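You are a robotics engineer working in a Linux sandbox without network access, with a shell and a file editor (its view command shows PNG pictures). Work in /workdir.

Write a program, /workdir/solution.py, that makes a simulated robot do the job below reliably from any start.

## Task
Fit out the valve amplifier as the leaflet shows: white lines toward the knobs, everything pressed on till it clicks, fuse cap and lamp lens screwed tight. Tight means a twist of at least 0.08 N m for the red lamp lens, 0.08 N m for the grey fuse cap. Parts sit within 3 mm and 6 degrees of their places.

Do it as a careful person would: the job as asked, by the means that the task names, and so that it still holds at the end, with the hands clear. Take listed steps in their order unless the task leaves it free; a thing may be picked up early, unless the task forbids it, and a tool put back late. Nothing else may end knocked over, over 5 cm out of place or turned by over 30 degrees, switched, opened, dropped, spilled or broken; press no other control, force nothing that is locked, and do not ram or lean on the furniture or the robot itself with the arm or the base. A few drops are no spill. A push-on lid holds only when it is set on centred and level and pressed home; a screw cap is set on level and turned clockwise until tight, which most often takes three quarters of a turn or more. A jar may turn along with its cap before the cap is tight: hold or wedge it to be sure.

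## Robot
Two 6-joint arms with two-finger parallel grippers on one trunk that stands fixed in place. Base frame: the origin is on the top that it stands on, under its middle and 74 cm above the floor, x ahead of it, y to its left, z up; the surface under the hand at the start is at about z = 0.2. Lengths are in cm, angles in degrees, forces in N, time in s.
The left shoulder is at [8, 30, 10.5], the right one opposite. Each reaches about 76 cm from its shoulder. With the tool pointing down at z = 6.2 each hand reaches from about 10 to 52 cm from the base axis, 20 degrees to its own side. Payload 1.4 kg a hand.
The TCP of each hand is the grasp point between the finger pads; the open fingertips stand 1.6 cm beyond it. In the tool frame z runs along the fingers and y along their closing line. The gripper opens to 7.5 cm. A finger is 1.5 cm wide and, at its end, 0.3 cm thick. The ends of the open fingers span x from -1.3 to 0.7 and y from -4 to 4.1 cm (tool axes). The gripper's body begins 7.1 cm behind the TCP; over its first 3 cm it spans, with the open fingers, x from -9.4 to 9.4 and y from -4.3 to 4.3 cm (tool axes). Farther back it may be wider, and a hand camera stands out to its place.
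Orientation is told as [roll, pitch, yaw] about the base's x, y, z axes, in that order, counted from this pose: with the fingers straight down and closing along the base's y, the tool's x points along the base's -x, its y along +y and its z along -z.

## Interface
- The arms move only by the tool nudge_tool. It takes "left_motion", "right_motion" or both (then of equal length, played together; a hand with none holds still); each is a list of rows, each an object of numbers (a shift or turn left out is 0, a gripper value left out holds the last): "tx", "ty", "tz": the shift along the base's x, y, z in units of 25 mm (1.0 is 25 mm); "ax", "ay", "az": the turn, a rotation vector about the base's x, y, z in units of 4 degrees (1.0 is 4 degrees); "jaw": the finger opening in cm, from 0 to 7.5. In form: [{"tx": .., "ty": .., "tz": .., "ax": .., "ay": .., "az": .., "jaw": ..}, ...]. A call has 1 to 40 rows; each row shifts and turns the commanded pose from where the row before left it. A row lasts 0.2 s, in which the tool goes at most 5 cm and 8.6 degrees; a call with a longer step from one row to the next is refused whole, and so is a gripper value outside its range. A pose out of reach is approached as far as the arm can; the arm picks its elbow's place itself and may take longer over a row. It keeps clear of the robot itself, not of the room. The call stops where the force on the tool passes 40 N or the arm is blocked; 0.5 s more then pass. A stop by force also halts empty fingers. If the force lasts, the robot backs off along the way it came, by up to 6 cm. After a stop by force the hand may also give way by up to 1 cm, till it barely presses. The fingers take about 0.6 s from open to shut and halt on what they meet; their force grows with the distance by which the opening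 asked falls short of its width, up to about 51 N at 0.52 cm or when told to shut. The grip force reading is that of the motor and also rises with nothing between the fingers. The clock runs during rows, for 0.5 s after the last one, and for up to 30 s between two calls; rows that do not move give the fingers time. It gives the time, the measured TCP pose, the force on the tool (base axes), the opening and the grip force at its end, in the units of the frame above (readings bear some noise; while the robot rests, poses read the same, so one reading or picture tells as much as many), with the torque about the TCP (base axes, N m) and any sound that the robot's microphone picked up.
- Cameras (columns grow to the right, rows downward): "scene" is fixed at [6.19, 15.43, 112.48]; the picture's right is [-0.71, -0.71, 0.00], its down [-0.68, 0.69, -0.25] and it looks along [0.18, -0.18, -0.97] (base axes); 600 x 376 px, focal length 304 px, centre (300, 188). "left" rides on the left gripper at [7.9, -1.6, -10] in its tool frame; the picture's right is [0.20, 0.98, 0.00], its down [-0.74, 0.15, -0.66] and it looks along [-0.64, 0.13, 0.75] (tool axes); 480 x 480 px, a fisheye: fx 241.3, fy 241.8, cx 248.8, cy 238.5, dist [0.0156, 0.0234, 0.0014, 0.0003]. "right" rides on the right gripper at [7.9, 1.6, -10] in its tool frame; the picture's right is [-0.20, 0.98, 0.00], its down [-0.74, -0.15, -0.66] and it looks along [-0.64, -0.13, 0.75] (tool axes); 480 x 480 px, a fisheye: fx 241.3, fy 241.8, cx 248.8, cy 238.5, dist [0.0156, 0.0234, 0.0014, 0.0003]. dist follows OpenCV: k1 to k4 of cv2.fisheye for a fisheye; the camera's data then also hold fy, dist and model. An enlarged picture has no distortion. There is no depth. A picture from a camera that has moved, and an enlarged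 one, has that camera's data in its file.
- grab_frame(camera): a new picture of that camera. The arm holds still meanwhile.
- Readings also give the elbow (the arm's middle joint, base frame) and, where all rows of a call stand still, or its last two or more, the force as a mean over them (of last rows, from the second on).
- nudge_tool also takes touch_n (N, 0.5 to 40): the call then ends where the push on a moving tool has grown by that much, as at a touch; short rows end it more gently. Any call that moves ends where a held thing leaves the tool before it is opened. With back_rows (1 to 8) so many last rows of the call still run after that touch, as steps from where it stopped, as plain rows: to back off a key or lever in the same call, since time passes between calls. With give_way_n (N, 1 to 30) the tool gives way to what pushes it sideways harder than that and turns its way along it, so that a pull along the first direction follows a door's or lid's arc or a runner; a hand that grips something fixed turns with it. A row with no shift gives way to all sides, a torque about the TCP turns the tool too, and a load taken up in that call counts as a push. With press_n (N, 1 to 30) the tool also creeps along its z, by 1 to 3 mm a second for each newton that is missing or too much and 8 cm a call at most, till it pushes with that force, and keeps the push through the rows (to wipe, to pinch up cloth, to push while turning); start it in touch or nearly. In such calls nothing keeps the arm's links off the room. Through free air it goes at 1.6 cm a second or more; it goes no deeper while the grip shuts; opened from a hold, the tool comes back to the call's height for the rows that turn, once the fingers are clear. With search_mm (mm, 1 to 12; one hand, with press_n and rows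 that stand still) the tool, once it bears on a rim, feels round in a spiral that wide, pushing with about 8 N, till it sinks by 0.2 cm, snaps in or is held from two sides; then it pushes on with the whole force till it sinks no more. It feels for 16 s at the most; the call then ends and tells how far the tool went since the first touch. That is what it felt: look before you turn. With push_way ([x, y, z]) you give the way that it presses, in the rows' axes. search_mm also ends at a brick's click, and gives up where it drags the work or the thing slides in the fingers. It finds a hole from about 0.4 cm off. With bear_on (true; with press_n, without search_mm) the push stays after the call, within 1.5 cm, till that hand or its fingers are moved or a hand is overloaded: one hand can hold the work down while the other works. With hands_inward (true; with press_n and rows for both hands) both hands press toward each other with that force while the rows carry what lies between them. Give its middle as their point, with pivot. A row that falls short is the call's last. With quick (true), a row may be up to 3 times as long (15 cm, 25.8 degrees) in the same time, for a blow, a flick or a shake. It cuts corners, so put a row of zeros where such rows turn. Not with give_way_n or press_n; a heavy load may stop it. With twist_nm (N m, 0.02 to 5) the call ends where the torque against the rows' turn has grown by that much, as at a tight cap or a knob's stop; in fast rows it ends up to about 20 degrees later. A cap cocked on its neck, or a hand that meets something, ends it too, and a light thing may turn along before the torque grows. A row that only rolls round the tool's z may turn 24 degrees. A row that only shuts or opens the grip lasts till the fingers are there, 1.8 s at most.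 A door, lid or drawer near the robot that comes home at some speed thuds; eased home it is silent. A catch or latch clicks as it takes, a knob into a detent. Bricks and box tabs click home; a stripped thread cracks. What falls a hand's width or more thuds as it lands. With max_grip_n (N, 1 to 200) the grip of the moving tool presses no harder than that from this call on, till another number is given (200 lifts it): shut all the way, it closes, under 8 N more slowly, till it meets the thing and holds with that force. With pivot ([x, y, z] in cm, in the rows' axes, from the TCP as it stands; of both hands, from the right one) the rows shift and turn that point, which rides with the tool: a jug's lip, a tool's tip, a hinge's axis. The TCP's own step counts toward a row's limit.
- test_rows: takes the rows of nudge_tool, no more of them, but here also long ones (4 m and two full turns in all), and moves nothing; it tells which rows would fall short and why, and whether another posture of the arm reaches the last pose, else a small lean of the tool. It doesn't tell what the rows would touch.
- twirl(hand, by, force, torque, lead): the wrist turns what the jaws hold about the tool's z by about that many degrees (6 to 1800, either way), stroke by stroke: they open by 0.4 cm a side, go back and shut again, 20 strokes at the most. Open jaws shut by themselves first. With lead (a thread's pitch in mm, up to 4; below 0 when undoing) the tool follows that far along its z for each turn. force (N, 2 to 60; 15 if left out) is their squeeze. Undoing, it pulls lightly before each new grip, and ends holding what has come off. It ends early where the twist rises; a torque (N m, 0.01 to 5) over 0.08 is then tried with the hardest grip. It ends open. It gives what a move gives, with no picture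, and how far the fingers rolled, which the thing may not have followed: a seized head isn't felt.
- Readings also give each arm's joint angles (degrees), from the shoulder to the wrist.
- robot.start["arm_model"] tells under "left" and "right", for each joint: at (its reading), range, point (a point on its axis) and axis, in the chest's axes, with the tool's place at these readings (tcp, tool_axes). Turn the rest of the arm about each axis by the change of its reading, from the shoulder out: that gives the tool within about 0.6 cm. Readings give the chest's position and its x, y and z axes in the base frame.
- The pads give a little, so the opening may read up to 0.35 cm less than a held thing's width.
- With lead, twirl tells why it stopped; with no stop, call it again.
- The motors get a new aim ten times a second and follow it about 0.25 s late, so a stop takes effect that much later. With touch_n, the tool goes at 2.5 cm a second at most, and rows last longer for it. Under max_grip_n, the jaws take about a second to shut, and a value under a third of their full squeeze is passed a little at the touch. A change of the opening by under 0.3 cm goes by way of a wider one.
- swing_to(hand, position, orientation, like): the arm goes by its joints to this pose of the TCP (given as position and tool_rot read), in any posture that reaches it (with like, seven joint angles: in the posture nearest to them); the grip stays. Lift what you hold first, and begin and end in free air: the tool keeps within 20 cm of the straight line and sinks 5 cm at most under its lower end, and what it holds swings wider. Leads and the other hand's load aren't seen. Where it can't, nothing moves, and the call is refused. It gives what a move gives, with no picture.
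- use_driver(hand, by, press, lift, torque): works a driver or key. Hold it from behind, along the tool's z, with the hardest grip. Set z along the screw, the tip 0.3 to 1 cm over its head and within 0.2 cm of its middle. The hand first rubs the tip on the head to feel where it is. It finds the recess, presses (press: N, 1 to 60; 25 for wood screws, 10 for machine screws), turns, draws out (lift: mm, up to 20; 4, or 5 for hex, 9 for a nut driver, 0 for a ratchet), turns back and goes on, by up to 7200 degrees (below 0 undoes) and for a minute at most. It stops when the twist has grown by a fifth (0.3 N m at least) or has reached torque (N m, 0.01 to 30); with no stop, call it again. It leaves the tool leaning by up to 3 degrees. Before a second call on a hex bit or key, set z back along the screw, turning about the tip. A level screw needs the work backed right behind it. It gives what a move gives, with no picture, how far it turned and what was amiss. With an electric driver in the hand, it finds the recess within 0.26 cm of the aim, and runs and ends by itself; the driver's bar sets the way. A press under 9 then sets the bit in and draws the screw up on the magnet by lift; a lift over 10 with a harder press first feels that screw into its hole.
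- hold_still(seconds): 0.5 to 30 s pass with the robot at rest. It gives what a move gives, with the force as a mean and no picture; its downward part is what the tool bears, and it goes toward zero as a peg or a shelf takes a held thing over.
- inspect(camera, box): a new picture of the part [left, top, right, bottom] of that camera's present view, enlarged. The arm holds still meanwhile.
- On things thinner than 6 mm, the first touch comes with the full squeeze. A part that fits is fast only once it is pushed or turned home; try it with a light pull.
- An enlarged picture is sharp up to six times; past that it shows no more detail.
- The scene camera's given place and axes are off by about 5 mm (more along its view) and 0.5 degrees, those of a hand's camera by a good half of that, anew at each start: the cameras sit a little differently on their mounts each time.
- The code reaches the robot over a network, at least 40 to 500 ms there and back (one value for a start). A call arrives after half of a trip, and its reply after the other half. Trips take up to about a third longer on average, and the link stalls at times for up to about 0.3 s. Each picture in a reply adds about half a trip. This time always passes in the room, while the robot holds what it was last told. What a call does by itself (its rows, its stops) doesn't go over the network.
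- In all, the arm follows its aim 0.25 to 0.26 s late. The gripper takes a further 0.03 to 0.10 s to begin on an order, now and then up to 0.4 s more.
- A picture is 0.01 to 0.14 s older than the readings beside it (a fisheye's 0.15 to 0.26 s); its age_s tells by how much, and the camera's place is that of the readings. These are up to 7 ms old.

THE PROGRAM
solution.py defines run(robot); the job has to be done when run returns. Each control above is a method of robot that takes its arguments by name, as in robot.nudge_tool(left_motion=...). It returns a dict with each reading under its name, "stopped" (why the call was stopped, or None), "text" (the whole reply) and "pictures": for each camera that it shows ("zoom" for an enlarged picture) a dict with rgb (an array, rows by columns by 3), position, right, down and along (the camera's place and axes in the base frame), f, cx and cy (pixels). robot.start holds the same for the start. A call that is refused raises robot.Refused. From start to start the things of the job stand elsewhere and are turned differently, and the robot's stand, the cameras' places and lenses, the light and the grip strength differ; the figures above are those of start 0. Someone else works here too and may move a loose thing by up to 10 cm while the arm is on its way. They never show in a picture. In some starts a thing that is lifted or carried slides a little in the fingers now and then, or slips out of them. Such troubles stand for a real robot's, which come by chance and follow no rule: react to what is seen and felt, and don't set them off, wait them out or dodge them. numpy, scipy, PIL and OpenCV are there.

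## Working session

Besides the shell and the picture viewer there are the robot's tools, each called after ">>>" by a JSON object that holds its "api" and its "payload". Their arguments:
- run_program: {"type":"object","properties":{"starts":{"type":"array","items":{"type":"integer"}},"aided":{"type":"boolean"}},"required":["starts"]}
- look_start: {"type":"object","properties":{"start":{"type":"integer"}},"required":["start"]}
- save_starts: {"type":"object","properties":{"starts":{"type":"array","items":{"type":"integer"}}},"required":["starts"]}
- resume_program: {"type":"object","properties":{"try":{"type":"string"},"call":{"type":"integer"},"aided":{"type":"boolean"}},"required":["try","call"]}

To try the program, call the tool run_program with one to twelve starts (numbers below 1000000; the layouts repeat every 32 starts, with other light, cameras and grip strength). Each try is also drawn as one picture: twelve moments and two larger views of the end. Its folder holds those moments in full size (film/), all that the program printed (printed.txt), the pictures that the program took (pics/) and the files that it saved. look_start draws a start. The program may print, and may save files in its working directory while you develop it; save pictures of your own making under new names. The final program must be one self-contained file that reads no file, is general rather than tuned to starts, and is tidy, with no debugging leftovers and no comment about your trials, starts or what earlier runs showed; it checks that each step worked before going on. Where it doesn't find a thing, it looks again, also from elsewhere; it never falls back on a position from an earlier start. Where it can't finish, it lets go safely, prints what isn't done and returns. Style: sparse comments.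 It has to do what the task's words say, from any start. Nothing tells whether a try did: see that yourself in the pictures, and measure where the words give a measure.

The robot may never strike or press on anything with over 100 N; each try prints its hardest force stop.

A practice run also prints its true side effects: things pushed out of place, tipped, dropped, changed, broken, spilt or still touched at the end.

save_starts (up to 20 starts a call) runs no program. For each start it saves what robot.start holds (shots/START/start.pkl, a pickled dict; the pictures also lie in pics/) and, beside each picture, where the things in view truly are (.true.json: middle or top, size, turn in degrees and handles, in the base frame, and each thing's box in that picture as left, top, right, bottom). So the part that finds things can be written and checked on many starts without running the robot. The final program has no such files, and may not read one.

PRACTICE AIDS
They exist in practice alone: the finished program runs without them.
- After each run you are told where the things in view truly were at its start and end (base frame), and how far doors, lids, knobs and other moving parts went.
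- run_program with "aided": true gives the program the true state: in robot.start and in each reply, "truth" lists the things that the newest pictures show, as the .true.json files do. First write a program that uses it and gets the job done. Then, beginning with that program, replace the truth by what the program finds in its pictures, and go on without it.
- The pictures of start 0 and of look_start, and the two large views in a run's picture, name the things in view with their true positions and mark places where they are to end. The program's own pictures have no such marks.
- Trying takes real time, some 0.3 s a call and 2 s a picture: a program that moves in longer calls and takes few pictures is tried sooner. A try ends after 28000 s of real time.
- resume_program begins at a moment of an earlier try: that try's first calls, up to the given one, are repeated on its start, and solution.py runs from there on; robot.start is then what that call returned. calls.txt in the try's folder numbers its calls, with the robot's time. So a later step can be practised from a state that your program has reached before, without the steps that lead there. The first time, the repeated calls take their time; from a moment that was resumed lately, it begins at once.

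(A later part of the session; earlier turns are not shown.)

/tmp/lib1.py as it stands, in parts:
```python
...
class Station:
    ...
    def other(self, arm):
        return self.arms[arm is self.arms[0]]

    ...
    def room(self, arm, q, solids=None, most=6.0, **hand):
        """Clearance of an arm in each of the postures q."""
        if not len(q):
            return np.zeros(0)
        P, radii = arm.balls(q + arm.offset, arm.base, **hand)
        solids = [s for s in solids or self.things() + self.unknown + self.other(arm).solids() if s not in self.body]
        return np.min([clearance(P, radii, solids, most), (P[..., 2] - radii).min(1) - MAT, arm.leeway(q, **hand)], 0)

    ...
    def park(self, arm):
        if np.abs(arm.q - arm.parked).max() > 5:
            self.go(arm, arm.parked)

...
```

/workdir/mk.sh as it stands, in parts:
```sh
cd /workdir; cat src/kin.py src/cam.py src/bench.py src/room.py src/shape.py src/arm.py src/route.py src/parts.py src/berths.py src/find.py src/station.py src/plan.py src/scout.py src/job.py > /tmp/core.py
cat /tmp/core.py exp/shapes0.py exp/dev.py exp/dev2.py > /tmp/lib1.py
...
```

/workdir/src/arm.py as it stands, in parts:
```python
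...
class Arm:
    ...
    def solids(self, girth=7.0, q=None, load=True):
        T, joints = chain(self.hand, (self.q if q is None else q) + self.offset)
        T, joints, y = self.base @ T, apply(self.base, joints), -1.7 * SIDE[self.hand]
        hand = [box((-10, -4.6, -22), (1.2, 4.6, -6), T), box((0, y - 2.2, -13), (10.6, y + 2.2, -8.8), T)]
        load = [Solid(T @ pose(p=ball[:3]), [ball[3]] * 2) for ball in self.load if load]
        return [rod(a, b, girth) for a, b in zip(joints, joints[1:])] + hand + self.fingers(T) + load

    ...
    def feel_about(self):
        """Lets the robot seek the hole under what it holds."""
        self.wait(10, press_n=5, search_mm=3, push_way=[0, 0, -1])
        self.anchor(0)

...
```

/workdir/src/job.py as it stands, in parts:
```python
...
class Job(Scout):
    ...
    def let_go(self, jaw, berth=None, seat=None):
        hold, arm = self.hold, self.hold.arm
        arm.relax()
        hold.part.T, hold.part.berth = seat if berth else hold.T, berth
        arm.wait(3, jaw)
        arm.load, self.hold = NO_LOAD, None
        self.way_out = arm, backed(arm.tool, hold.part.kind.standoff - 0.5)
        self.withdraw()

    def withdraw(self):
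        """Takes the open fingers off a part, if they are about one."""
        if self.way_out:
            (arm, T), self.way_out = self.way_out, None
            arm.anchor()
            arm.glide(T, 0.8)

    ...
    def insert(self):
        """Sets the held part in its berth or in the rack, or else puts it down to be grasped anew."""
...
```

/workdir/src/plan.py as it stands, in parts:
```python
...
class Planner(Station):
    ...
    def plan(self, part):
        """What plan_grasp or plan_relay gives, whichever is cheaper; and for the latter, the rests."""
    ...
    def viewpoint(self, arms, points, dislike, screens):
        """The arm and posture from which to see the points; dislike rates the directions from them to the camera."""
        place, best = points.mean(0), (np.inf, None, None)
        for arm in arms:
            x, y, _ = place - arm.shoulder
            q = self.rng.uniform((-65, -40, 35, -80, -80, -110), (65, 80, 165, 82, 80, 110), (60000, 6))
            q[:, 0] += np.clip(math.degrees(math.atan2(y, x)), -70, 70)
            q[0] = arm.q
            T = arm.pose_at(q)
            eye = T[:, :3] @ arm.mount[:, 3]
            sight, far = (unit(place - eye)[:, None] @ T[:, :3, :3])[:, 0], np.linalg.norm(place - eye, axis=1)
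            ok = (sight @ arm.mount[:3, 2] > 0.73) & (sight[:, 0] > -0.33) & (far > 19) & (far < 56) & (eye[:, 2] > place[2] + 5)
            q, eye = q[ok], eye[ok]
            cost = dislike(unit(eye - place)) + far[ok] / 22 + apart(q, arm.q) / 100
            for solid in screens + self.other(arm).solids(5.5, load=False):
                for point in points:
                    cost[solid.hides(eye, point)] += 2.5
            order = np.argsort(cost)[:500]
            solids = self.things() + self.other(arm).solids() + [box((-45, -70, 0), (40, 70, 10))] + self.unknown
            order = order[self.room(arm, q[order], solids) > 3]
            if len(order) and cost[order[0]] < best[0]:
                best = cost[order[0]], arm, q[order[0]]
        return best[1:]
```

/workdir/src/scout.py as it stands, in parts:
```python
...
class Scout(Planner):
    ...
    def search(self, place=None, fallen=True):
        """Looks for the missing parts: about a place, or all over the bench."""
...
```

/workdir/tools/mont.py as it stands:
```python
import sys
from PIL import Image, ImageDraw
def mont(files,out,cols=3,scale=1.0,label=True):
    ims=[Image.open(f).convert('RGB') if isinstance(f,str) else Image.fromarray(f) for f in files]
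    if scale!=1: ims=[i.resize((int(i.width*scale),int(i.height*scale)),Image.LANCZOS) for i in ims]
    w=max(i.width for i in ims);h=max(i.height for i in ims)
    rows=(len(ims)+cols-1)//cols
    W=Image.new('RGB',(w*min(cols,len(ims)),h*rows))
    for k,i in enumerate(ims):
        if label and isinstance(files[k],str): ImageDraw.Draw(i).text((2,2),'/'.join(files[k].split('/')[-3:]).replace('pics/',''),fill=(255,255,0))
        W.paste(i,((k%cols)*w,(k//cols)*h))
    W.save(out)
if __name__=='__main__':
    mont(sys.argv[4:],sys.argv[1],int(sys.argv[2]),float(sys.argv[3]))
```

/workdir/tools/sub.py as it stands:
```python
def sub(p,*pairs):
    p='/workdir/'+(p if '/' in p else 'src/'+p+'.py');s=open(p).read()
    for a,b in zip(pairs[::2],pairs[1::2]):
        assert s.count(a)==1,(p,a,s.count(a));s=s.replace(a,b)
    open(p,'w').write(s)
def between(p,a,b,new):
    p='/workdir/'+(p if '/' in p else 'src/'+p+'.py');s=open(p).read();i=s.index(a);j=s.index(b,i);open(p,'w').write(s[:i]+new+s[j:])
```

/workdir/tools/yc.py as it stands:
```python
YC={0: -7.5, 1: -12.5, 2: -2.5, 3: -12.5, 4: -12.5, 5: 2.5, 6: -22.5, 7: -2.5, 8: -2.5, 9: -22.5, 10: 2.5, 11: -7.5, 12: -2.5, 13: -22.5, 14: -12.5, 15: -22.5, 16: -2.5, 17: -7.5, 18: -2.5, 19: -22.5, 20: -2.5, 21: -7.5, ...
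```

```bash
cd /workdir; sed -n 60,132p src/room.py; cat src/route.py | sed -n 1,30p
```

```text
def clearance(P, radii, solids, most=6.0):
    """Least distance of each set of balls (N, S, 3) from the solids."""
    P = P.astype(np.float32)
    room = np.full(len(P), most)
    low, high = (P - radii[:, None]).min(1), (P + radii[:, None]).max(1)
    for solid in solids:
        gap = np.maximum(solid.low - high, low - solid.high).max(1)
        near = np.flatnonzero((gap < room) & (room > -1))
        if len(near):
            d = solid.distance(P[near].reshape(-1, 3)).reshape(len(near), -1) - radii
            room[near] = np.minimum(room[near], d.min(1))
    return room


FINGER = np.array([(x, r, z, r) for z, r, xs in (
    (1.4, 0.2, (-0.8, -0.2, 0.4)), (0.7, 0.27, (-1.35, -0.5, 0.35)), (0.0, 0.35, (-2.0, -0.9, 0.25)),
    (-1.0, 0.55, (-2.7, -1.3, 0.1)), (-2.2, 0.8, (-3.5, -1.8, -0.1)), (-3.8, 1.25, (-5.0, -2.8, -0.6)),
    (-5.6, 1.5, (-8.3, -6.0, -3.4, -0.8))) for x in xs])
PALM = np.array([(x, y, -7.6, 1.7) for x in (-8.2, -5.6, -3.1, -0.5) for y in (-3.1, 0.0, 3.1)]
                + [(-4.4, 0, -11, 3.5), (-4.4, 0, -14, 3.5), (-4.4, 0, -17, 4.6), (-8.5, 0, -10, 1.9)])
BOOM = np.array([(8.5, 1.7, -10.9, 2.1), (5.8, 1.3, -10.8, 1.1), (3.4, 1.0, -10.6, 1.1), (1.0, 0.6, -10.4, 1.1)])


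def hand_balls(hand, jaw):
    """Balls (x, y, z, radius) that fill the gripper and its camera, in the tool frame."""
    finger = FINGER + (0, jaw / 2, 0, 0)
    return np.r_[finger, finger * (1, -1, 1, 1), PALM, BOOM * (1, -SIDE[hand], 1, 1)]


def link_balls(joints):
    """Balls along the upper arm and forearm, from the joints that chain() gives."""
    shares = np.array([(0.35, 0.65, 0, 0), (0, 1, 0, 0), (0, 0.75, 0.25, 0), (0, 0.5, 0.5, 0), (0, 0.25, 0.75, 0),
                       (0, 0, 1, 0), (0, 0, 0.5, 0.5)])
    return shares @ joints, np.array([4.5, 7.0, 6.5, 5.5, 5.0, 5.0, 6.0])


def chassis_solids():
    """The chassis, its two transformers and the rack beside it."""
    solids = [box((-11.5, -16, 0), (11.5, 16, DECK)), box((-12.7, 20, 0), (12.7, 32.4, RACK_TOP))]
    for s in (1, -1):
        solids += [box((5.5, 11 * s - 4.2, DECK), (10.5, 11 * s + 4.2, 13.2)), box((4.2, 11 * s - 3.3, DECK), (11.6, 11 * s + 3.3, 12.3))]
    return solids


def stud_solids():
    """The sockets, shafts, lamp and fuse holder."""
    return ([rod(p - 1.5 * UP, p, 1.65) for p in SOCKETS]
            + [rod(p, p + high * UP, r) for p, high, r in zip(FRONT, (1.5, 1.5, 1.5, 1.45, 2.2), (0.3, 0.3, 0.3, 0.75, 0.75))])


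def leaflet_solids(front, left, right):
    slope = spin(1, 34.5)
    middle = np.array([front + 1.3, (left + right) / 2, 7.0]) + slope @ (3.0, 0, 16.5)
    return [box((front, right, 0), (front + 21, left, 7.0)), Solid(pose(slope, middle), (3.2, (left - right) / 2 - 1.2, 17.5))]


def bench_solids():
    """The leaflet and the neighbouring workplaces."""
    solids = leaflet_solids(15.8, 22.8, -22.8) + leaflet_solids(15.5, 88, 44.6) + leaflet_solids(2.5, -53.5, -90)
    return solids + [box((-12.2, 38.8, 0), (-7.8, 57, 1.6)), rod((-3, 44.5, 0), (-3, 44.5, 1.9), 1.7), box((1, 38.6, 0), (6.3, 56, 1.0)),
                     box((10, 40, 0), (12, 55, 3.0)), box((-12, 57, 0), (11, 76, 5.6)), box((-30, -95, 0), (2, -60, 9))]


def body_solids(stand):
    """The camera's mast and the arms' feet, as widely as the robot keeps clear of them."""
    solids = [rod(*apply(stand, ((0, 0, 0), (0, 0, 3.5))), 5.8), rod(*apply(stand, ((0.5, 0, 0), (-17, 0, 60))), 4.2)]
    for side in (1, -1):
        foot = stand @ pose(p=(SHOULDER_X, SHOULDER_Y * side, 0))
        solids += [box((-4.6, -wide, 0), (4.6, wide, high), foot) for wide, high in ((11.8, 2.6), (10, 4.8), (7.5, 6.3))]
        solids.append(rod(*apply(foot, (5 * UP, 14.5 * UP)), 6.0))
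    return solids


RAISED = np.array([0.0, -15.0, 80.0, 65.0, 0.0, 0.0])


class NoWay(Snag):
    """No clear path was found."""


class Tree:
    """Postures that are known to be joined to one end of a route."""

    def __init__(self, root):
        self.nodes, self.parents = root[None], np.array([-1])

    def grow(self, vias, clear):
        first = apart(vias[:, None], self.nodes).argmin(1)
        at = self.nodes[first]
        q = at[:, None] + np.arange(1, 7)[:, None] * ((vias - at) * 1.3 / np.maximum(apart(at, vias), 7.8)[:, None])[:, None]
        steps = clear(q.reshape(-1, 6)).reshape(-1, 6).cumprod(1).sum(1)
        went = np.flatnonzero(steps)
        self.nodes, self.parents = np.r_[self.nodes, q[went, steps[went] - 1]], np.r_[self.parents, first[went]]
        return np.arange(len(self.nodes) - len(went), len(self.nodes))

    def back(self, node):
        return [] if node < 0 else [self.nodes[node]] + self.back(self.parents[node])


def route(start, goal, room_at, rng):
    """A joint path that keeps clear of everything; room_at gives the clearance of postures."""
```

```bash
cd /workdir; ls runs/031_start73/film | tail -5; sed -n 30,68p src/route.py
```

```text
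07_195s.png
08_262s.png
09_328s.png
10_406s.png
11_507s.png
    """A joint path that keeps clear of everything; room_at gives the clearance of postures."""
    ends, care = np.array([start, goal]), 1.0
    tight = room_at(ends) - 0.25

    def clear(q):
        return room_at(q) >= np.minimum((tight + 0.12 * care * apart(q[:, None], ends)).min(1), 1 + 2 * care)

    def free(a, b):
        q = np.linspace(a, b, int(apart(a, b) / 1.3) + 2)[1:-1]
        return clear(q[2::4]).all() and clear(q[::4]).all() and clear(q[1::2]).all()

    def shortened(path):
        for k in range(len(path) - 1, 1, -1):
            if free(path[0], path[k]):
                return [path[0]] + shortened(path[k:])
        return path if len(path) < 3 else [path[0]] + shortened(path[1:])

    def lifted(q, share):
        return q + (RAISED - q) * share * np.array([0, 1, 1, 1, 0.7, 0])

    if free(start, goal):
        return [start, goal]
    for share in (0.25, 0.5, 0.75, 1.0):
        path = [start, lifted(start, share), lifted(goal, share), goal]
        if all(free(path[k], path[k + 1]) for k in (1, 0, 2)):
            return shortened(path)
    trees = Tree(start), Tree(goal)
    for turn in range(240):
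        care = min(1.0, 1.25 - turn / 200)
        tree, other = trees[turn % 2], trees[1 - turn % 2]
        vias = np.r_[lifted(start + (goal - start) * rng.uniform(-0.1, 1.1, (14, 6)), rng.uniform(0, 1, (14, 1))),
                     rng.choice(tree.nodes, 16)] + rng.normal(0, 14, (30, 6))
        new = tree.grow(np.clip(vias, (-140, -50, 28, -85, -85, -115), (140, 110, 170, 85, 85, 115)), clear)
        gaps = apart(tree.nodes[new, None], other.nodes)
        for k in rng.permutation(len(new))[:3]:
            if free(tree.nodes[new[k]], other.nodes[gaps[k].argmin()]):
                path = tree.back(new[k])[::-1] + other.back(gaps[k].argmin())
                return shortened(path[::-1] if turn % 2 else path)
    raise NoWay("no clear way for the arm")
```

View /workdir/runs/031_start73/film.png

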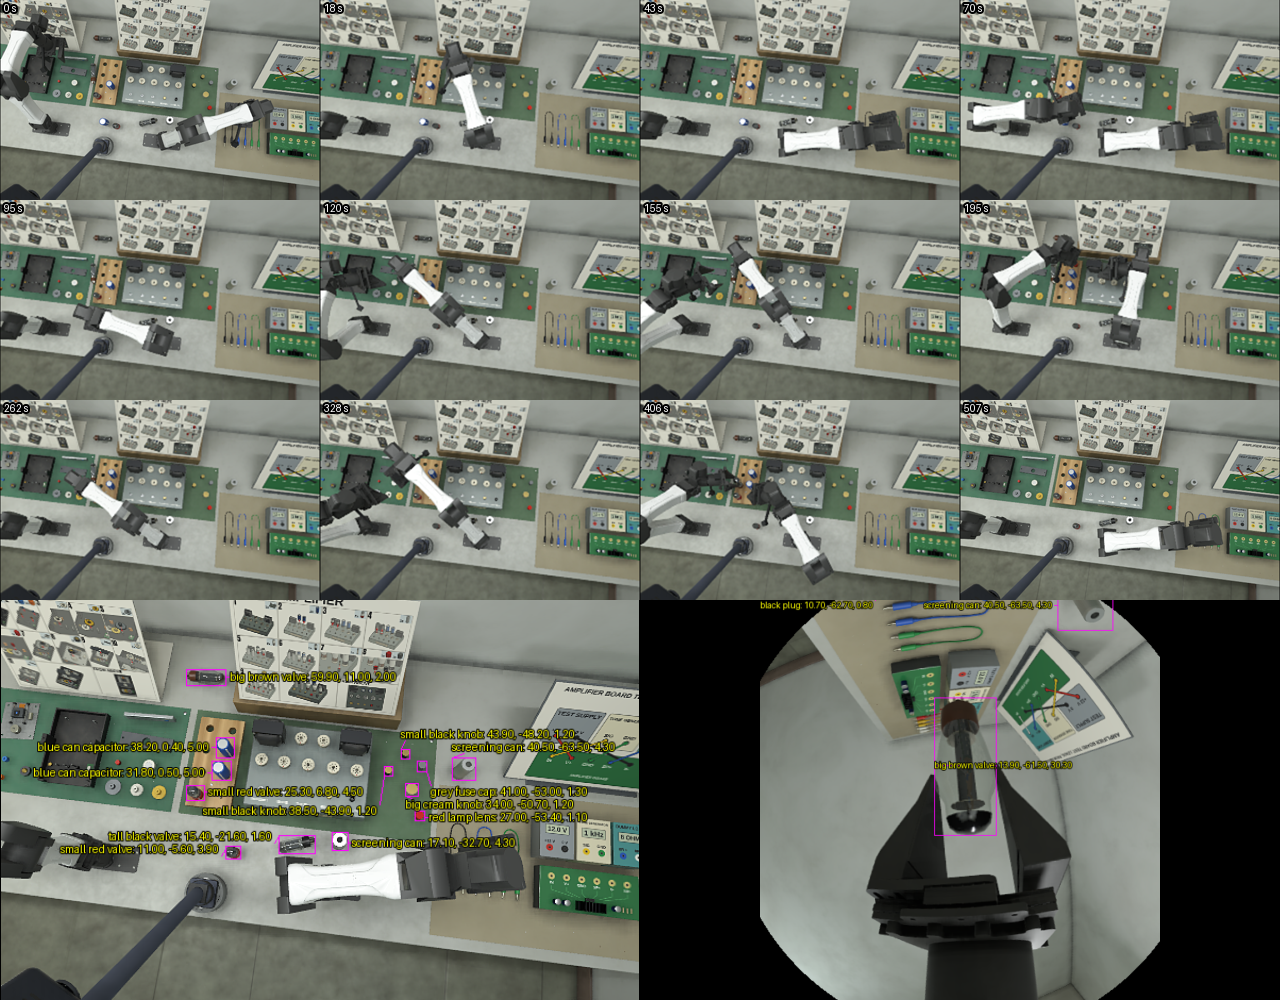

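```bash
cd /workdir; cat > /tmp/ed.py <<'E'
import sys;sys.path.insert(0,'tools')
from sub import sub, between
sub('src/arm.py','search_mm=3','search_mm=9')
sub('src/plan.py',"""            order = order[self.room(arm, q[order], solids) > 3]
""","""            order = order[self.room(arm, q[order], solids) > 3]
            order = order[self.room(arm, q[order], self.other(arm).solids()) > 5.5]
""")
sub('src/job.py',"""        self.withdraw()
        if lost:
            self.search(place, fallen)
""","""        self.withdraw()
        if lost:
            self.search(place, fallen)
        elif self.hold:
            self.park(self.other(self.hold.arm))
""")
E
python3 /tmp/ed.py; cat src/find.py src/scout.py
```

```text
def features(view, blur):
    """For each pixel: its colour as in the colour table, and the doubled direction of its edge."""
    tone = np.log(cv2.GaussianBlur(view.rgb.astype(np.float32), (0, 0), max(0.5 * blur, 0.7)) + 12)
    gx, gy = (cv2.Sobel(tone, -1, k, 1 - k) * max(blur, 1.4) / 8 for k in (1, 0))
    xx, yy, xy = (gx * gx).sum(-1), (gy * gy).sum(-1), (gx * gy).sum(-1)
    edge = cv2.GaussianBlur(np.dstack([xx - yy, 2 * xy, xx + yy]), (0, 0), max(0.6 * blur, 0.7))
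    colour = tone @ np.float32([(1, 0, 1 / 3), (-1, -1, 1 / 3), (0, 1, 1 / 3)])
    return colour, edge[..., :2] / (edge[..., 2:] + 0.02)


def edge_fit(kind, foot, axis, view, maps, shown):
    """For N poses, the weighted fit of all four sides of the outline to the edges in one view, and the weight."""
    eye = view.eye.astype(np.float32)
    spacing = min(0.9, 0.25 * kind.length)
    P, across, weight = kind.sketch.outline(foot, axis, eye, spacing)
    uv = view.project(P)
    u, v = np.moveaxis(view.project(P + 0.002 * np.cross(across, eye - P)) - uv, -1, 0)
    edge = view.read(uv, maps[1])
    fit = (edge[..., 0] * (v * v - u * u) - 2 * edge[..., 1] * u * v) / (u * u + v * v + 1e-9)
    weight = weight * shown(P, uv) / weight.sum(1, keepdims=True)
    _, _, angle, slope, side, _ = kind.sketch.table(spacing)
    angle = np.where(side == 0, angle, side * (math.pi / 2 - np.arctan(slope)))
    sides = np.maximum(np.cos(angle[:, None] - np.arange(4) * math.pi / 2), 0) ** 2
    each = (np.maximum((fit * weight) @ sides, 0) + 0.006) / (weight @ sides + 0.03)
    return np.stack([4 / (1 / (each + 0.08)).sum(1) * weight.sum(1), weight.sum(1)])[..., None]


def colour_fit(kind, foot, axis, view, maps, shown):
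    """For N poses, how well each of the part's colours shows and stands out in one view, weighted, and the weights."""
    spot, normal, beside, tint, spread = kind.skin
    R, out, high = facing(foot, axis, view.eye.astype(np.float32))
    p = spot.T[:, None]
    d = np.stack([out, 0 * out, high]) - p
    P = foot[:, None] + spot @ R
    uv = view.project(P)
    square = (d * normal.T[:, None]).sum(0) / np.hypot(d[0], d[2])
    weight = np.clip(2 * square - 0.3, 0, 1) * ~kind.shape.hidden(p, d) * shown(P, uv)
    colour = view.read(uv, maps[0])
    fit = 1 / (1 + ((((colour - tint) / spread) ** 2).sum(-1) / 4.5) ** 2)
    fit = np.maximum(fit, 0.4 * normal[:, 2] * (colour[..., 2] > 5.25))
    change = (colour - view.read(view.project(foot[:, None] + beside @ R), maps[0])) ** 2 @ np.float32((120, 120, 25))
    return np.stack([fit * weight * change / (change + 1), weight]) @ kind.patches


def gather(fit, sets, views, blur):
    """Sums a fit over the views that show each pose; sets are (kind, middles, axes)."""
    sums = [np.zeros((2, len(middle), kind.patches.shape[1]), np.float32) for kind, middle, _ in sets]
    for view in views:
        maps = None
        for (kind, middle, axis), total in zip(sets, sums):
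            top = middle + 0.8 * kind.radius * UP
            seen = np.flatnonzero(view.inside(view.project(top)) & (view.scale(top) > 4))
            _, first, back = np.unique(np.rint(top[seen]) @ (1e6, 1e3, 1), return_index=True, return_inverse=True)
            seen = seen[view.sees(top[seen[first]])[back]]
            for at in range(0, len(seen), 1500):
                k = seen[at:at + 1500]
                maps = maps or features(view, blur * np.median(view.scale(middle[seen])))
                foot, up = np.float32([middle[k] - axis[k] * kind.length / 2, axis[k]])
                total[:, k] += fit(kind, foot, up, view, maps, lambda P, uv: view.inside(uv)) / (1 + (view.doubt / blur) ** 2)
    return sums


def colour_score(sums):
    share = sums[1] / (sums[1] + 0.5) + 0.2
    share[:, 0] = 1.2
    return np.exp(1.6 * (np.log((sums[0] + 0.025) / (sums[1] + 0.1)) * share).sum(1) / share.sum(1))


def edge_score(sums):
    return np.sqrt(sums[0, :, 0] / (sums[1, :, 0] + 0.35))


def likeness(kind, T, views, shifts):
    """How much like a part of this kind the views look at a pose: over 0.2 for most that are one."""
    colours, edges = np.zeros((2, 1, 1)), np.zeros((2, 1, 1))
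    for view, shift in zip(views, shifts):
        foot, axis = np.float32([[T[:3, 3] + shift], [T[:3, 2]]])
        scale = min(14 / min(kind.radius, 1), view.scale(foot[0]))
        patch = view.patch(foot[0] + axis[0] * kind.length / 2, 0.6 * kind.length + 2, scale)
        given = kind, foot, axis, patch, features(patch, 2.0), lambda P, uv: view.sees(P)
        colours, edges = colours + colour_fit(*given), edges + edge_fit(*given)
    return float(colour_score(colours)[0] * edge_score(edges)[0])


def ground(P):
    """Height of the table, the rack or the chassis under each point."""
    x, y = np.abs(P[..., 0]), P[..., 1]
    return np.where((x < 11.5) & (abs(y) < 16), DECK, np.where((x < 12.7) & (y > 20) & (y < 32.4), RACK_TOP, MAT / 2))


def foot_height(kind, P):
    floor = ground(P)
    return np.where((floor == RACK_TOP) & (kind.length > 3) & (kind is not CAN), 0.6 if kind.line else MAT, floor)


def grounded(kind, T):
    """A pose set plumb on what is under it, or for a lying part kept from sinking in."""
    middle = apply(T, kind.length / 2 * UP)
    if T[2, 2] > 0.9:
        return pose(frame(UP, T[:3, 0]), (middle[0], middle[1], foot_height(kind, middle)))
    return raised(T, max(MAT / 2 + kind.radius - 0.03 * kind.slant - middle[2], 0))


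def resting_poses(kind, cells, step, lying):
    """Middles and axes of a part at rest about the cells of a 2 cm grid."""
    count = round(2 / step)
    fine = np.array([(i, j, 0) for i in range(count) for j in range(count)]) * 2 / count - (1 - 1 / count, 1 - 1 / count, 0)
    P = (cells[:, None] + fine).reshape(-1, 3)
    if not lying:
        P[:, 2] = foot_height(kind, P) + kind.length / 2
        return P, np.tile(UP, (len(P), 1))
    P[:, 2] = ground(P) + kind.radius
    turns = spin(2, np.linspace(0, 360, max(12, round(2.4 * kind.length / step)), endpoint=False))
    middle, axis = np.repeat(P, len(turns), 0), np.tile(turns[:, :, 0], (len(P), 1))
    rise = ground(middle + 0.4 * kind.length * axis) - ground(middle - 0.4 * kind.length * axis)
    axis = unit(axis + np.clip(rise * 2 / kind.length, -1.2, 1.2)[:, None] * UP)
    middle[:, 2] = np.where(rise == 0, middle[:, 2], 0.9 + np.abs(axis[:, 2]) * kind.length / 2)
    return middle, axis


def propose(wanted, views, cells):
    """Rough poses of parts among the cells, as (kind, pose); wanted are (kind, lying)."""
    rough = []
    for coarse, step in ((False, 0.5), (True, 1.0)):
        sets = [(kind, *resting_poses(kind, cells, step, lying)) for kind, lying in wanted if (lying and kind.length > 4) == coarse]
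        colours = [colour_score(sums) for sums in gather(colour_fit, sets, views, 0.5 * step)]
        picks = [np.argsort(-score)[:8000] for score in colours]
        sets = [(kind, middle[k], axis[k]) for (kind, middle, axis), k in zip(sets, picks)]
        for (kind, middle, axis), colour, k, edges in zip(sets, colours, picks, gather(edge_fit, sets, views, 0.5 * step)):
            score = colour[k] * edge_score(edges)
            least = 0.15 * score.max()
            for _ in range(8):
                k = score.argmax()
                if score[k] > least:
                    rough.append((kind, pose(frame(axis[k]), middle[k] - axis[k] * kind.length / 2)))
                score[(np.linalg.norm(middle - middle[k], axis=1) < 1.3 + 0.15 * kind.length) & (axis @ axis[k] > 0.6)] = 0
    return rough


def at_rest(kind, T, aside, up=0.3, turn=3.0):
    """What is known of a part that rests about so many cm from a pose."""
    middle = pose(p=(0, 0, kind.length / 2))
    turn = turn * np.array((1, 1, 0.3) if abs(T[2, 2]) > 0.9 else (2, 2, 2.7))
    known = near(T @ middle, (aside, aside, up), turn)
    return lambda X: known(X @ middle)


def examine(kind, T, views):
    """Refines a rough pose in the views that show it best; gives its likeness and the pose."""
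    spots = apply(T, kind.balls[:, :3]) + 0.7 * kind.radius * UP
    worth = np.array([view.sees(spots).mean() * min(view.scale(spots[0]) - 4, 10) / (1 + view.doubt) for view in views])
    views = [views[k] for k in np.argsort(-worth)[:4] if worth[k] > 0.3 * worth.max()]
    if worth.max() < 1:
        return 0.0, T
    T, _, shifts = align(kind.sketch, views, T, at_rest(kind, T, 0.4), (1.2, 0.5), 0.3 * min(kind.radius, 1))
    return likeness(kind, T, views, shifts), T


def scrutinise(kind, T, views, known=None, reach=1.0):
    """Fits a part to near views: how well they bear it out (over 0 if it is there), its pose, and the views' shifts."""
    T, share, shifts = align(kind.shape, views, T, known or at_rest(kind, T, 0.4, 0.1 if T[2, 2] > 0.9 else 0.2),
                             (reach, 0.4 * reach, 0.15), 0.15 * min(1.0, 2 * kind.radius))
    return share - kind.least_share + 0.1 * math.log(likeness(kind, T, views, shifts) / 0.15 + 1e-3), T, shifts


def overlap(kind, T, other, U):
    gaps = np.linalg.norm(apply(T, kind.balls[:, :3])[:, None] - apply(U, other.balls[:, :3]), axis=-1)
    return (gaps < 0.8 * (kind.balls[:, 3:] + other.balls[:, 3])).any()


GONE = -0.12  # under this proof a part is taken not to be there


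def settled(view, shift):
    """The view with its camera so moved that things no longer appear shifted."""
    view = copy.copy(view)
    view.T = pose(p=-shift) @ view.T
    return view


class Scout(Planner):
    """Finds the loose parts and keeps track of them."""

    def close_up(self, part, T, arms, views, screens=()):
        """An enlarged picture of a part from a side that the views lack, or None."""
        kind, axis = part.kind, T[:3, 2]
        middle = apply(T, kind.length / 2 * UP)
        points = apply(T, np.outer((0.3, 0.6), kind.length * UP))
        sides = spin(2, np.flatnonzero(part.unseen)[::6])[:, :, 0] @ T[:3, :3].T

        def dislike(way):
            cost = 3 * np.abs(way[:, 2] - (0.6 if axis[2] > 0.9 else 0.85))
            for view in views:
                cost += 6 * np.maximum(way @ unit(view.eye - middle) - 0.75, 0)
            if len(sides) and axis[2] > 0.9:
                cost -= 5 * (unit(way * (1, 1, 0)) @ sides.T > 0.6).mean(1)
            return cost
        screens = self.things(part) + list(screens)
        arm, q = self.viewpoint(arms, points, dislike, [s for s in screens if s.distance(points).min() > 0])
        if arm is None:
            return None
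        self.reach(arm, q)
        arm.wait()
        view = self.look(arm, middle, 0.55 * kind.length + 2)
        view.screens = view.screens + screens[len(self.fixed):]
        return view

    def identify(self, views, cells, fallen):
        """Gives poses to the missing parts that the views show among the cells."""
        def missing(kind):
            return [part for part in self.parts if part.kind is kind and part.T is None]

        def free(kind, T):
            top = apply(T, kind.balls[None, -1:, :3])
            return (clearance(top, np.zeros(1), self.fixed + self.studs)[0] > -0.1
                    and not any(overlap(kind, T, part.kind, part.T) for part in self.parts if part.T is not None))
        kinds = dict.fromkeys(part.kind for part in self.parts if part.T is None)
        wanted = [(kind, lying) for kind in kinds for lying in (False, True) if fallen or kind is not FUSE and (kind.line or not lying)]
        rough = propose(wanted, views, cells) + [(FUSE, FUSE_HOLE)] * (FUSE in kinds)
        found = [(kind, *examine(kind, T, views)) for kind, T in rough if free(kind, T)]
        looks = dict.fromkeys(kinds, 4)
        for kind, score, T in sorted(found, key=lambda each: each[0].doubt - each[1]):
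            if not (missing(kind) and free(kind, T) and looks[kind]):
                continue
            part, T = missing(kind)[0], grounded(kind, T)
            if score - kind.doubt > 0.33:
                part.T = T
            elif score > 0.03 or kind is FUSE:
                part.T = self.verify(part, T)
                looks[kind] -= part.T is None

    def verify(self, part, T):
        """The pose of a part if near views show it about T, else None."""
        views, proof, seen = [], 0.0, None
        while len(views) < 2 and abs(proof) < 0.07:
            view = self.close_up(part, T, self.arms, views)
            if not view:
                break
            views.append(view)
            proof, seen, _ = scrutinise(part.kind, T, views)
        return seen if proof > 0 else None

    def search(self, place=None, fallen=True):
        """Looks for the missing parts: about a place, or all over the bench."""
        cells = work_area()
        cells = cells[apply(inv(self.arms[0].stand), cells)[:, 0] > 1]
        cells = cells[(clearance(cells[:, None], np.zeros(1), self.fixed) > -0.5) & (fallen | (cells[:, 2] < DECK))]
        if place is not None:
            cells = cells[np.argsort(np.linalg.norm((cells - place)[:, :2], axis=1))[:200]]
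        for arm in self.arms:
            self.park(arm)
        self.unknown = [BLANKET]
        try:
            self.identify(self.survey(cells, 9 if place is None else 3), cells, fallen)
        finally:
            self.unknown = []

    def study(self, part):
        """Takes fresh pictures of a part for its exact pose and its white line."""
        kind, place = part.kind, part.middle
        for arm in self.arms:
            if not (part.berth or in_sight(place[None], self.scene.eye, arm.solids()).all()):
                self.park(arm)
        views = [self.overlook(place, 0.55 * kind.length + 2)]
        views = [view for view in views if view.sees(apply(part.T, kind.balls[:, :3] + kind.radius * part.T[2, :3])).mean() > 0.7]
        enough = views and part.upright and not kind.line and kind is not FUSE
        proof = 0.0
        for look in range(3):
            view = None if enough and not look else self.close_up(part, part.T, self.arms, views)
            views += [view] if view else []
            if not views:
                return
            proof, T, shifts = scrutinise(kind, part.T if part.berth else grounded(kind, part.T), views)
            if proof > GONE:
                unseen = part.unseen.sum()
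                part.T, lined = part.find_line([settled(*each) for each in zip(views, shifts)], T)
                if lined or not part.upright or not 70 < part.unseen.sum() < unseen - 20:
                    return
            elif look:
                break
        if proof <= GONE:
            raise Gone(part)
```

```bash
cd /workdir; cat src/shape.py; sed -n 1,93p src/cam.py
```

```text
class Shape:
    """A round thing as a camera sees it; s runs along its axis.

    rings are (s, radius, weight), flanks (weight, s, radius, s, radius, ...), opaque stretches (s, s, radius)."""

    def __init__(self, rings, flanks, opaque):
        self.rings, self.flanks, self.opaque = rings, flanks, opaque
        self.tables = {}

    def table(self, spacing):
        if spacing not in self.tables:
            rows = []
            for s, r, weight in self.rings:
                count = max(6, round(2 * math.pi * r / spacing))
                rows += [(s, r, 2 * math.pi * (k + 0.5) / count, 0, 0, weight) for k in range(count)]
            for weight, *line in self.flanks:
                s, r = np.array(line, float).reshape(-1, 2).T
                run = np.r_[0, np.cumsum(np.hypot(np.diff(s), np.diff(r)))]
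                count = max(1, round(run[-1] / spacing))
                for at in (np.arange(count) + 0.5) / count * run[-1]:
                    slope = (np.diff(r) / np.diff(s))[np.searchsorted(run, at) - 1]
                    rows += [(np.interp(at, run, s), np.interp(at, run, r), 0, slope, side, weight) for side in (1, -1)]
            self.tables[spacing] = np.array(rows, np.float32).T
        return self.tables[spacing]

    def hidden(self, p, d):
        return np.any([behind(p, d, a + 0.03, b - 0.03, r - 0.04) for a, b, r in self.opaque], 0)

    def outline(self, foot, axis, eye, spacing):
        """For N poses: points on the visible edges, the directions across these edges, and weights."""
        s, r, angle, slope, side, weight = self.table(spacing)
        R, out, high = facing(foot, axis, eye)
        graze = (r + slope * (high - s)) / out
        cos = np.where(side == 0, np.cos(angle), np.clip(graze, -1, 1))
        sin = np.where(side == 0, np.sin(angle), side * np.sqrt(1 - cos * cos))
        p = np.stack([r * cos, r * sin, s + 0 * cos])
        d = np.stack([out - p[0], -p[1], high - p[2]])
        across = np.stack([cos, sin, np.where(side == 0, -(cos * d[0] + sin * d[1]) / (d[2] + 1e-6), -slope)], -1)
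        weight = weight * ((side == 0) | (np.abs(graze) < 1)) * ~self.hidden(p, d)
        return foot[:, None] + np.moveaxis(p, 0, -1) @ R, unit(across) @ R, weight


class Cluster:
    """Several shapes that stand at fixed offsets from one foot."""

    def __init__(self, members):
        self.members = members

    def outline(self, foot, axis, eye, spacing):
        outlines = [shape.outline(foot + offset, axis, eye, spacing) for shape, offset in self.members]
        return [np.concatenate(each, 1) for each in zip(*outlines)]


def near(T, shift, turn):
    """What is known of a pose that lies within about so many cm and degrees of T."""
    doubt = np.r_[np.broadcast_to(shift, 3), np.broadcast_to(turn, 3)]
    return lambda X: difference(T, X) / doubt


def facing(foot, axis, eye):
    """Axes (as rows) of round things with x toward the eye, and the eye's distance from and along each axis."""
    high = ((eye - foot) * axis).sum(-1, keepdims=True)
    x = eye - foot - high * axis + 1e-6
    out = np.linalg.norm(x, axis=-1, keepdims=True)
    return np.stack([x / out, np.cross(axis, x / out), axis], 1), out, high


def edge_profiles(view, P, across, step, span):
    """The change of colour at each of 2 * span + 1 steps across an outline."""
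    uv = view.project(P)
    ahead = view.project(P + across * step) - uv
    aside = view.project(P + np.cross(across, unit(view.eye - P)) * step) - uv
    pixels = step * view.scale(P.mean(0))
    grid = (uv[:, None, None] + ahead[:, None, None] * np.arange(-span - 1, span + 2)[:, None, None]
            + aside[:, None, None] * np.array([-1, 0, 1])[:, None] * max(1.5, 2 / pixels))
    tone = view.tones(grid, 0.7 * pixels).mean(2)
    return np.linalg.norm((tone[:, 2:] - tone[:, :-2]) / tone.mean(1, keepdims=True), axis=-1) / min(1.0, pixels)


def align(shape, views, T, known, reaches, spacing=0.2):
    """Moves a shape's pose onto the edges in the views; known(T) is what else is known, as weighted misfits.

    Each view may be off by its doubt. Returns the pose, the share of the outline that lies on edges,
    and how far the shape appears shifted in each view."""
    rng = np.random.default_rng(0)
    span, size, share = 10, 6 + 3 * len(views), 0.0
    doubt = np.repeat([view.doubt for view in views], 3)
    shifts = np.zeros(size - 6)
    for reach in reaches:
        J, rises, weights = [], [], []
        for k, view in enumerate(views):
            P, across, weight = (a[0] for a in shape.outline(T[None, :3, 3], T[None, :3, 2], view.eye, spacing))
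            ok = (weight > 0) & view.sees(P)
            if ok.sum() > 5:
                P, across = P[ok], across[ok]
                step = max(reach / span, 0.4 / view.scale(P.mean(0)))
                rises.append(edge_profiles(view, P + shifts[3 * k:3 * k + 3], across, step, span))
                J.append(np.c_[across, np.radians(np.cross(P - T[:3, 3], across)), np.kron(np.eye(len(views))[k], across)] / step)
                weights.append(weight[ok])
        if not J:
            return T, 0.0, shifts.reshape(-1, 3)
        J, rise, weight = np.concatenate(J), np.concatenate(rises), np.concatenate(weights)
        before, mid, after, rows = rise[:, :-2], rise[:, 1:-1], rise[:, 2:], np.arange(len(J))
        crest = (mid >= before) & (mid > after)
        at = np.arange(1 - span, span) + crest * 0.5 * (before - after) / (before - 2 * mid + after - 1e-9)
        strength = crest * mid / (0.5 * mid + 0.5 * mid.max(1, keepdims=True) + 0.04)
        miss = known(T)
        K = np.stack([known(nudged(T, d)) - miss for d in np.eye(6) * 0.01], 1) / 0.01
        K, miss = block_diag(K, np.diag(1 / doubt)), np.r_[miss, shifts / doubt]
        damping = (J.T @ J / len(J) + np.eye(size) * 0.1) / span ** 2
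        spread = np.linalg.inv(K.T @ K + 8 * damping)
        x = -spread @ K.T @ miss
        if reach > 0.15:
            grid = np.arange(-span, span + 0.1, 0.5)
            gain = (strength[:, :, None] * np.exp(-0.5 * ((at[:, :, None] - grid) / 1.4) ** 2)).max(1)
            gain[:, [0, -1]] = 0
            for _ in range(6):
                tries = x + rng.normal(size=(250, size)) @ np.linalg.cholesky(spread).T
                tries[0] = x
                cell = np.clip(np.rint((tries @ J.T + span) * 2), 0, len(grid) - 1).astype(int)
                score = gain[rows, cell] @ weight - 0.5 * ((tries @ K.T + miss) ** 2).sum(1)
                best = tries[np.argsort(-score)[:20]]
                x, spread = best[:8].mean(0), 0.4 * spread + 0.6 * np.cov(best.T)
        for width in (2.5, 2.0, 1.5, 1.2, 1.2):
            pull = strength * np.exp(-0.5 * ((at - (J @ x)[:, None]) / width) ** 2)
            aim, trust = at[rows, pull.argmax(1)], pull.max(1) * weight
            x = np.linalg.solve(0.3 * (J.T * trust) @ J + K.T @ K + damping, 0.3 * (J.T * trust) @ aim - K.T @ miss)
        T, shifts, share = nudged(T, x), shifts + x[6:], trust.sum() / weight.sum()
    return T, share, shifts.reshape(-1, 3)


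def white_line(kind, views, T):
    """The turn about its axis that brings a pose's x onto the part's white line, or None; and the sides seen bare."""
    low, high, radius = kind.line
    angle, s = np.meshgrid(np.radians(np.arange(360)), np.linspace(low, high, 24), indexing="ij")
    p = np.stack([radius * np.cos(angle), radius * np.sin(angle), s])
    P, half = apply(T, np.moveaxis(p, 0, -1)), round(math.degrees(0.18 / radius))
    best, turn, bare = 0.0, None, np.zeros(360, bool)
    for view in views:
        d = apply(inv(T), view.eye)[:, None, None] - p
        square = (d[0] * p[0] + d[1] * p[1]) / np.hypot(d[0], d[1]) / radius
        seen = (square > 0.25) & ~kind.shape.hidden(p, d) & view.sees(P)
        tone = np.log(view.tones(view.project(P), 0.7).min(-1))
        rise = (np.roll(tone, -4, 0) - np.roll(tone, 4, 0)) * (np.roll(seen, -4, 0) & np.roll(seen, 4, 0))
        rise = rise.sum(1) / np.maximum((rise != 0).sum(1), 5)
        score = np.sqrt(np.maximum(np.roll(rise, half), 0) * np.maximum(-np.roll(rise, -half), 0))
        top, plain = score.argmax(), (seen & (square > 0.35)).sum(1) >= 8
        bare |= np.roll(plain, half + 4) & np.roll(plain, -half - 4) & (view.scale(T[:3, 3]) > 22)
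        if score[top] > 0.4 and score[top] * square[top, 0] > best:
            around = np.arange(-5, 6)
            pull = np.maximum(score[(top + around) % 360] - 0.6 * score[top], 0)
            best, turn = score[top] * square[top, 0], (top + pull @ around / pull.sum() + 180) % 360 - 180
    return turn, bare


class View:
    """A picture with its lens and the pose of its camera."""

    def __init__(self, pic, T=None):
        self.rgb = pic["rgb"]
        self.f = np.array([pic["f"], pic.get("fy", pic["f"])], float)
        self.c = np.array([pic["cx"], pic["cy"]], float) - 0.5
        self.dist = np.array(pic["dist"], float) if pic.get("model") == "fisheye" else None
        u, _, vt = np.linalg.svd(np.c_[pic["right"], pic["down"], pic["along"]])
        self.told = pose(u @ vt, pic["position"])
        self.T = self.told if T is None else T
        self.screens, self.doubt = [], 0.3

    @property
    def eye(self):
        return self.T[:3, 3]

    def bend(self, th):
        return th * (1 + np.polyval(np.r_[self.dist[::-1], 0], th * th))

    def project(self, P, T=None):
        T = (self.T if T is None else T).astype(P.dtype)
        p = (P - T[:3, 3]) @ T[:3, :3]
        if self.dist is None:
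            return self.c.astype(P.dtype) + p[..., :2] * (float(self.f[0]) / np.maximum(p[..., 2:], 1e-3))
        r = np.hypot(p[..., :1], p[..., 1:2]) + 1e-9
        return self.c + self.f * p[..., :2] * self.bend(np.arctan2(r, p[..., 2:])) / r

    def ray(self, uv):
        m = (np.asarray(uv, float) - self.c) / self.f
        if self.dist is None:
            d = unit(np.concatenate([m, np.ones_like(m[..., :1])], -1))
        else:
            r = np.linalg.norm(m, axis=-1, keepdims=True) + 1e-9
            grid = np.linspace(0, 1.7, 400)
            th = np.interp(r, self.bend(grid), grid)
            d = np.concatenate([m / r * np.sin(th), np.cos(th)], -1)
        return d @ self.T[:3, :3].T

    def on_plane(self, uv, z):
        d = self.ray(uv)
        return self.eye + d * (z - self.eye[2]) / d[..., 2:]

    def inside(self, uv, edge=1):
        h, w = self.rgb.shape[:2]
        ok = (uv[..., 0] >= edge) & (uv[..., 0] <= w - 1 - edge) & (uv[..., 1] >= edge) & (uv[..., 1] <= h - 1 - edge)
        if self.dist is not None:
            ok &= np.linalg.norm((uv - self.c) / self.f, axis=-1) < 1.08
        return ok

    def read(self, uv, image=None):
        image = self.rgb if image is None else image
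        flat = np.clip(uv, -1e4, 1e4).reshape(-1, 2).astype(np.float32)
        n = len(flat)
        grid = np.resize(flat, (max(1, -(-n // 512)), 512, 2))
        out = cv2.remap(image, grid, None, cv2.INTER_LINEAR, borderMode=cv2.BORDER_REPLICATE)
        return out.reshape((-1,) + image.shape[2:])[:n].reshape(uv.shape[:-1] + image.shape[2:])

    def scale(self, place):
        """Pixels to a centimetre at a place."""
        far = np.linalg.norm(place - self.eye, axis=-1)
        return self.f[0] / (far if self.dist is not None else np.maximum((place - self.eye) @ self.T[:3, 2], 0.6 * far))

    def patch(self, place, half, scale):
        """A small picture about a place, as if the camera had been turned to it."""
        view, size = copy.copy(self), round(half * scale)
        view.T, view.dist = pose(frame(place - self.eye), self.eye), None
        view.f, view.c = np.full(2, scale * np.linalg.norm(place - self.eye)), np.full(2, float(size))
        pixels = np.stack(np.meshgrid(*[np.arange(2.0 * size + 1)] * 2), -1)
        view.rgb = self.tones(self.project(self.eye + view.ray(pixels)), 0.4 * self.scale(place) / scale) - 12
        return view

    def tones(self, uv, blur):
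        """Colours at pixels, blurred by so many pixels and with their black lifted."""
        blur, size = max(blur, 0.7), np.array(self.rgb.shape[1::-1])
        low = np.clip(uv.reshape(-1, 2).min(0) - 3 * blur - 1, 0, size - 2).astype(int)
        high = np.clip(uv.reshape(-1, 2).max(0) + 3 * blur + 3, low + 2, size).astype(int)
        patch = self.rgb[low[1]:high[1], low[0]:high[0]].astype(np.float32)
        return self.read(uv - low, cv2.GaussianBlur(patch, (0, 0), blur)) + 12

    def sees(self, P):
        """Which points lie in the picture with none of the known solids before them."""
        flat = P.reshape(-1, 3)
        ok = self.inside(self.project(flat), 3)
        ok[ok] = in_sight(flat[ok], self.eye, self.screens)
        return ok.reshape(P.shape[:-1])


def nudged(T, x):
    """T shifted by x[:3] (cm) and turned about its own origin by x[3:] (degrees), in world axes."""
    return pose(rot(x[3:6]) @ T[:3, :3], T[:3, 3] + x[:3])
```

```bash
cd /workdir; cat tools/sv.py | cut -c1-250; cat exp/dev2.py | cut -c1-300; ls -la runs/*/views.pkl | awk '{s+=$5; n++} END {print n, s/1e6}'; ls -d runs/*/views.pkl | cut -d/ -f2 | tr '\n' ' '; python3 -c "import torch" ; python3 -c "import sklearn"; ls tools
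```

```text
import sys,glob;sys.path[:0]=['/tmp','tools']
from lib1 import *
from mont import mont
from yc import YC
def tpose(t,yc):
    k=NAMES[t['name']];tilt=t.get('tilt') or 0
    R=spin(2,t['yaw']-90) if tilt<30 else spin(2,t['yaw']-90)@spin(1,tilt)
    return k,pose(R,np.array(t['centre'])-[35,yc,0]-R[:,2]*k.length/2),tilt
def load(run,f='data'):
    d=pickle.load(open(run+'/'+f+'.pkl','rb'));n=int(run.split('start')[1]);yc=YC[n%32]
    return [unpack(v) for v in d['views']],[tpose(t,yc) for t in d['truth'] if t['name'] in NAMES],d
def load_old(run):
    d=pickle.load(open(run+'/data2.pkl','rb'));yc=d['yc'];V=[]
    for s in d['survey']:
        v=unpack(s[1]);v.screens=chassis_solids()+bench_solids()+body_solids(pose(p=(-35,-yc,0)));v.doubt=.3 if s[0]=='scene' else .12
        for h in SIDE:
            J=chain(h,s[2][h])[1]-[35,yc,0];v.screens+=[rod(a,b,5) for a,b in zip(J[:2],J[1:])]
        V.append(v)
    return V,[tpose(t,yc) for t in d['truth'] if t['name'] in NAMES],d
def all_sets():
    for r in sorted(glob.glob('runs/015_*/data2.pkl')): yield (r[5:-10],)+load_old(r[:-10])
    for r in ['runs/019_start%d'%n for n in (32,33,34,35)]: yield (r[5:],)+load(r)
    for r in sorted(glob.glob('runs/*/survey.pkl')): yield (r[5:-11],)+load(r[:-11],'survey')
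KINDS=(CAPACITOR,SMALL,TALL,BIG,CAN,CAP,LENS,BIG_KNOB,KNOB,FUSE);KN={k.name:k for k in KINDS};SN=dict(zip(KINDS,'C r T B can cap lens K k f'.split()))
def records(run,tags=None):
    with open(run+'/views.pkl','rb') as f:
        while True:
            try: r=pickle.load(f)
            except (EOFError,pickle.UnpicklingError): return
            if tags is None or r[1] in tags: yield r
def ycof(run): return YC[int(run.split('start')[1].split('_')[0])%32]
def mid(k,T): return apply(T,(0,0,k.length/2))
def tdist(k,T,truth,yc):
    L=[mid(k,T)-(np.array(t['centre'])-[35,yc,0]) for t in truth or [] if NAMES.get(t['name']) is k]
    return min(L,key=np.linalg.norm) if L else np.ones(3)*99

NAMES={'blue can capacitor':CAPACITOR,'small red valve':SMALL,'big brown valve':BIG,'tall black valve':TALL,'screening can':CAN,'big cream knob':BIG_KNOB,'small black knob':KNOB,'red lamp lens':LENS,'grey fuse cap':CAP,'white cartridge fuse':FUSE}
def pack(v):
    d=dict(v.__dict__);d['screens']=[(x.T,x.half) for x in v.screens];d['rgb']=cv2.imencode('.png',v.rgb)[1].tobytes();return d
def unpack(d):
    v=View.__new__(View);v.__dict__.update(d);v.screens=[Solid(*x) for x in d.get('screens',[])]
    if isinstance(v.rgb,bytes): v.rgb=cv2.imdecode(np.frombuffer(v.rgb,np.uint8),1)
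    return v
28 1592.26
020_start24 022_start24 022_start7 024_start0 024_start13 024_start21 024_start26 024_start7 024_start9 028_start38 028_start66 028_start67 028_start68 028_start69 028_start73 028_start75 028_start77 028_start81 028_start82 028_start85 030_start38 030_start66 030_start68 030_start82 031_start64 031_start73 031_start75 031_start85 __pycache__
all.sh
bundle.py
bundle0.py
bundle2.py
bundle3.py
cl.py
col.py
det.py
det2.py
ev.sh
fitarm.py
fitarm2.py
fitarm3.py
fitarm4.py
fitclose.py
fix.py
fix2.py
hard.py
hard2.py
hard3.py
lay.py
lg.sh
maps.py
mem.sh
mont.py
names.py
park.py
pl.py
pl2.py
pl3.py
pnp0.py
rk.py
rt.py
self.py
self2.py
self3.py
sub.py
sv.py
yc.pyTraceback (most recent call last):
  File "<string>", line 1, in <module>
    import torch
ModuleNotFoundError: No module named 'torch'
Traceback (most recent call last):
  File "<string>", line 1, in <module>
    import sklearn
ModuleNotFoundError: No module named 'sklearn'
```

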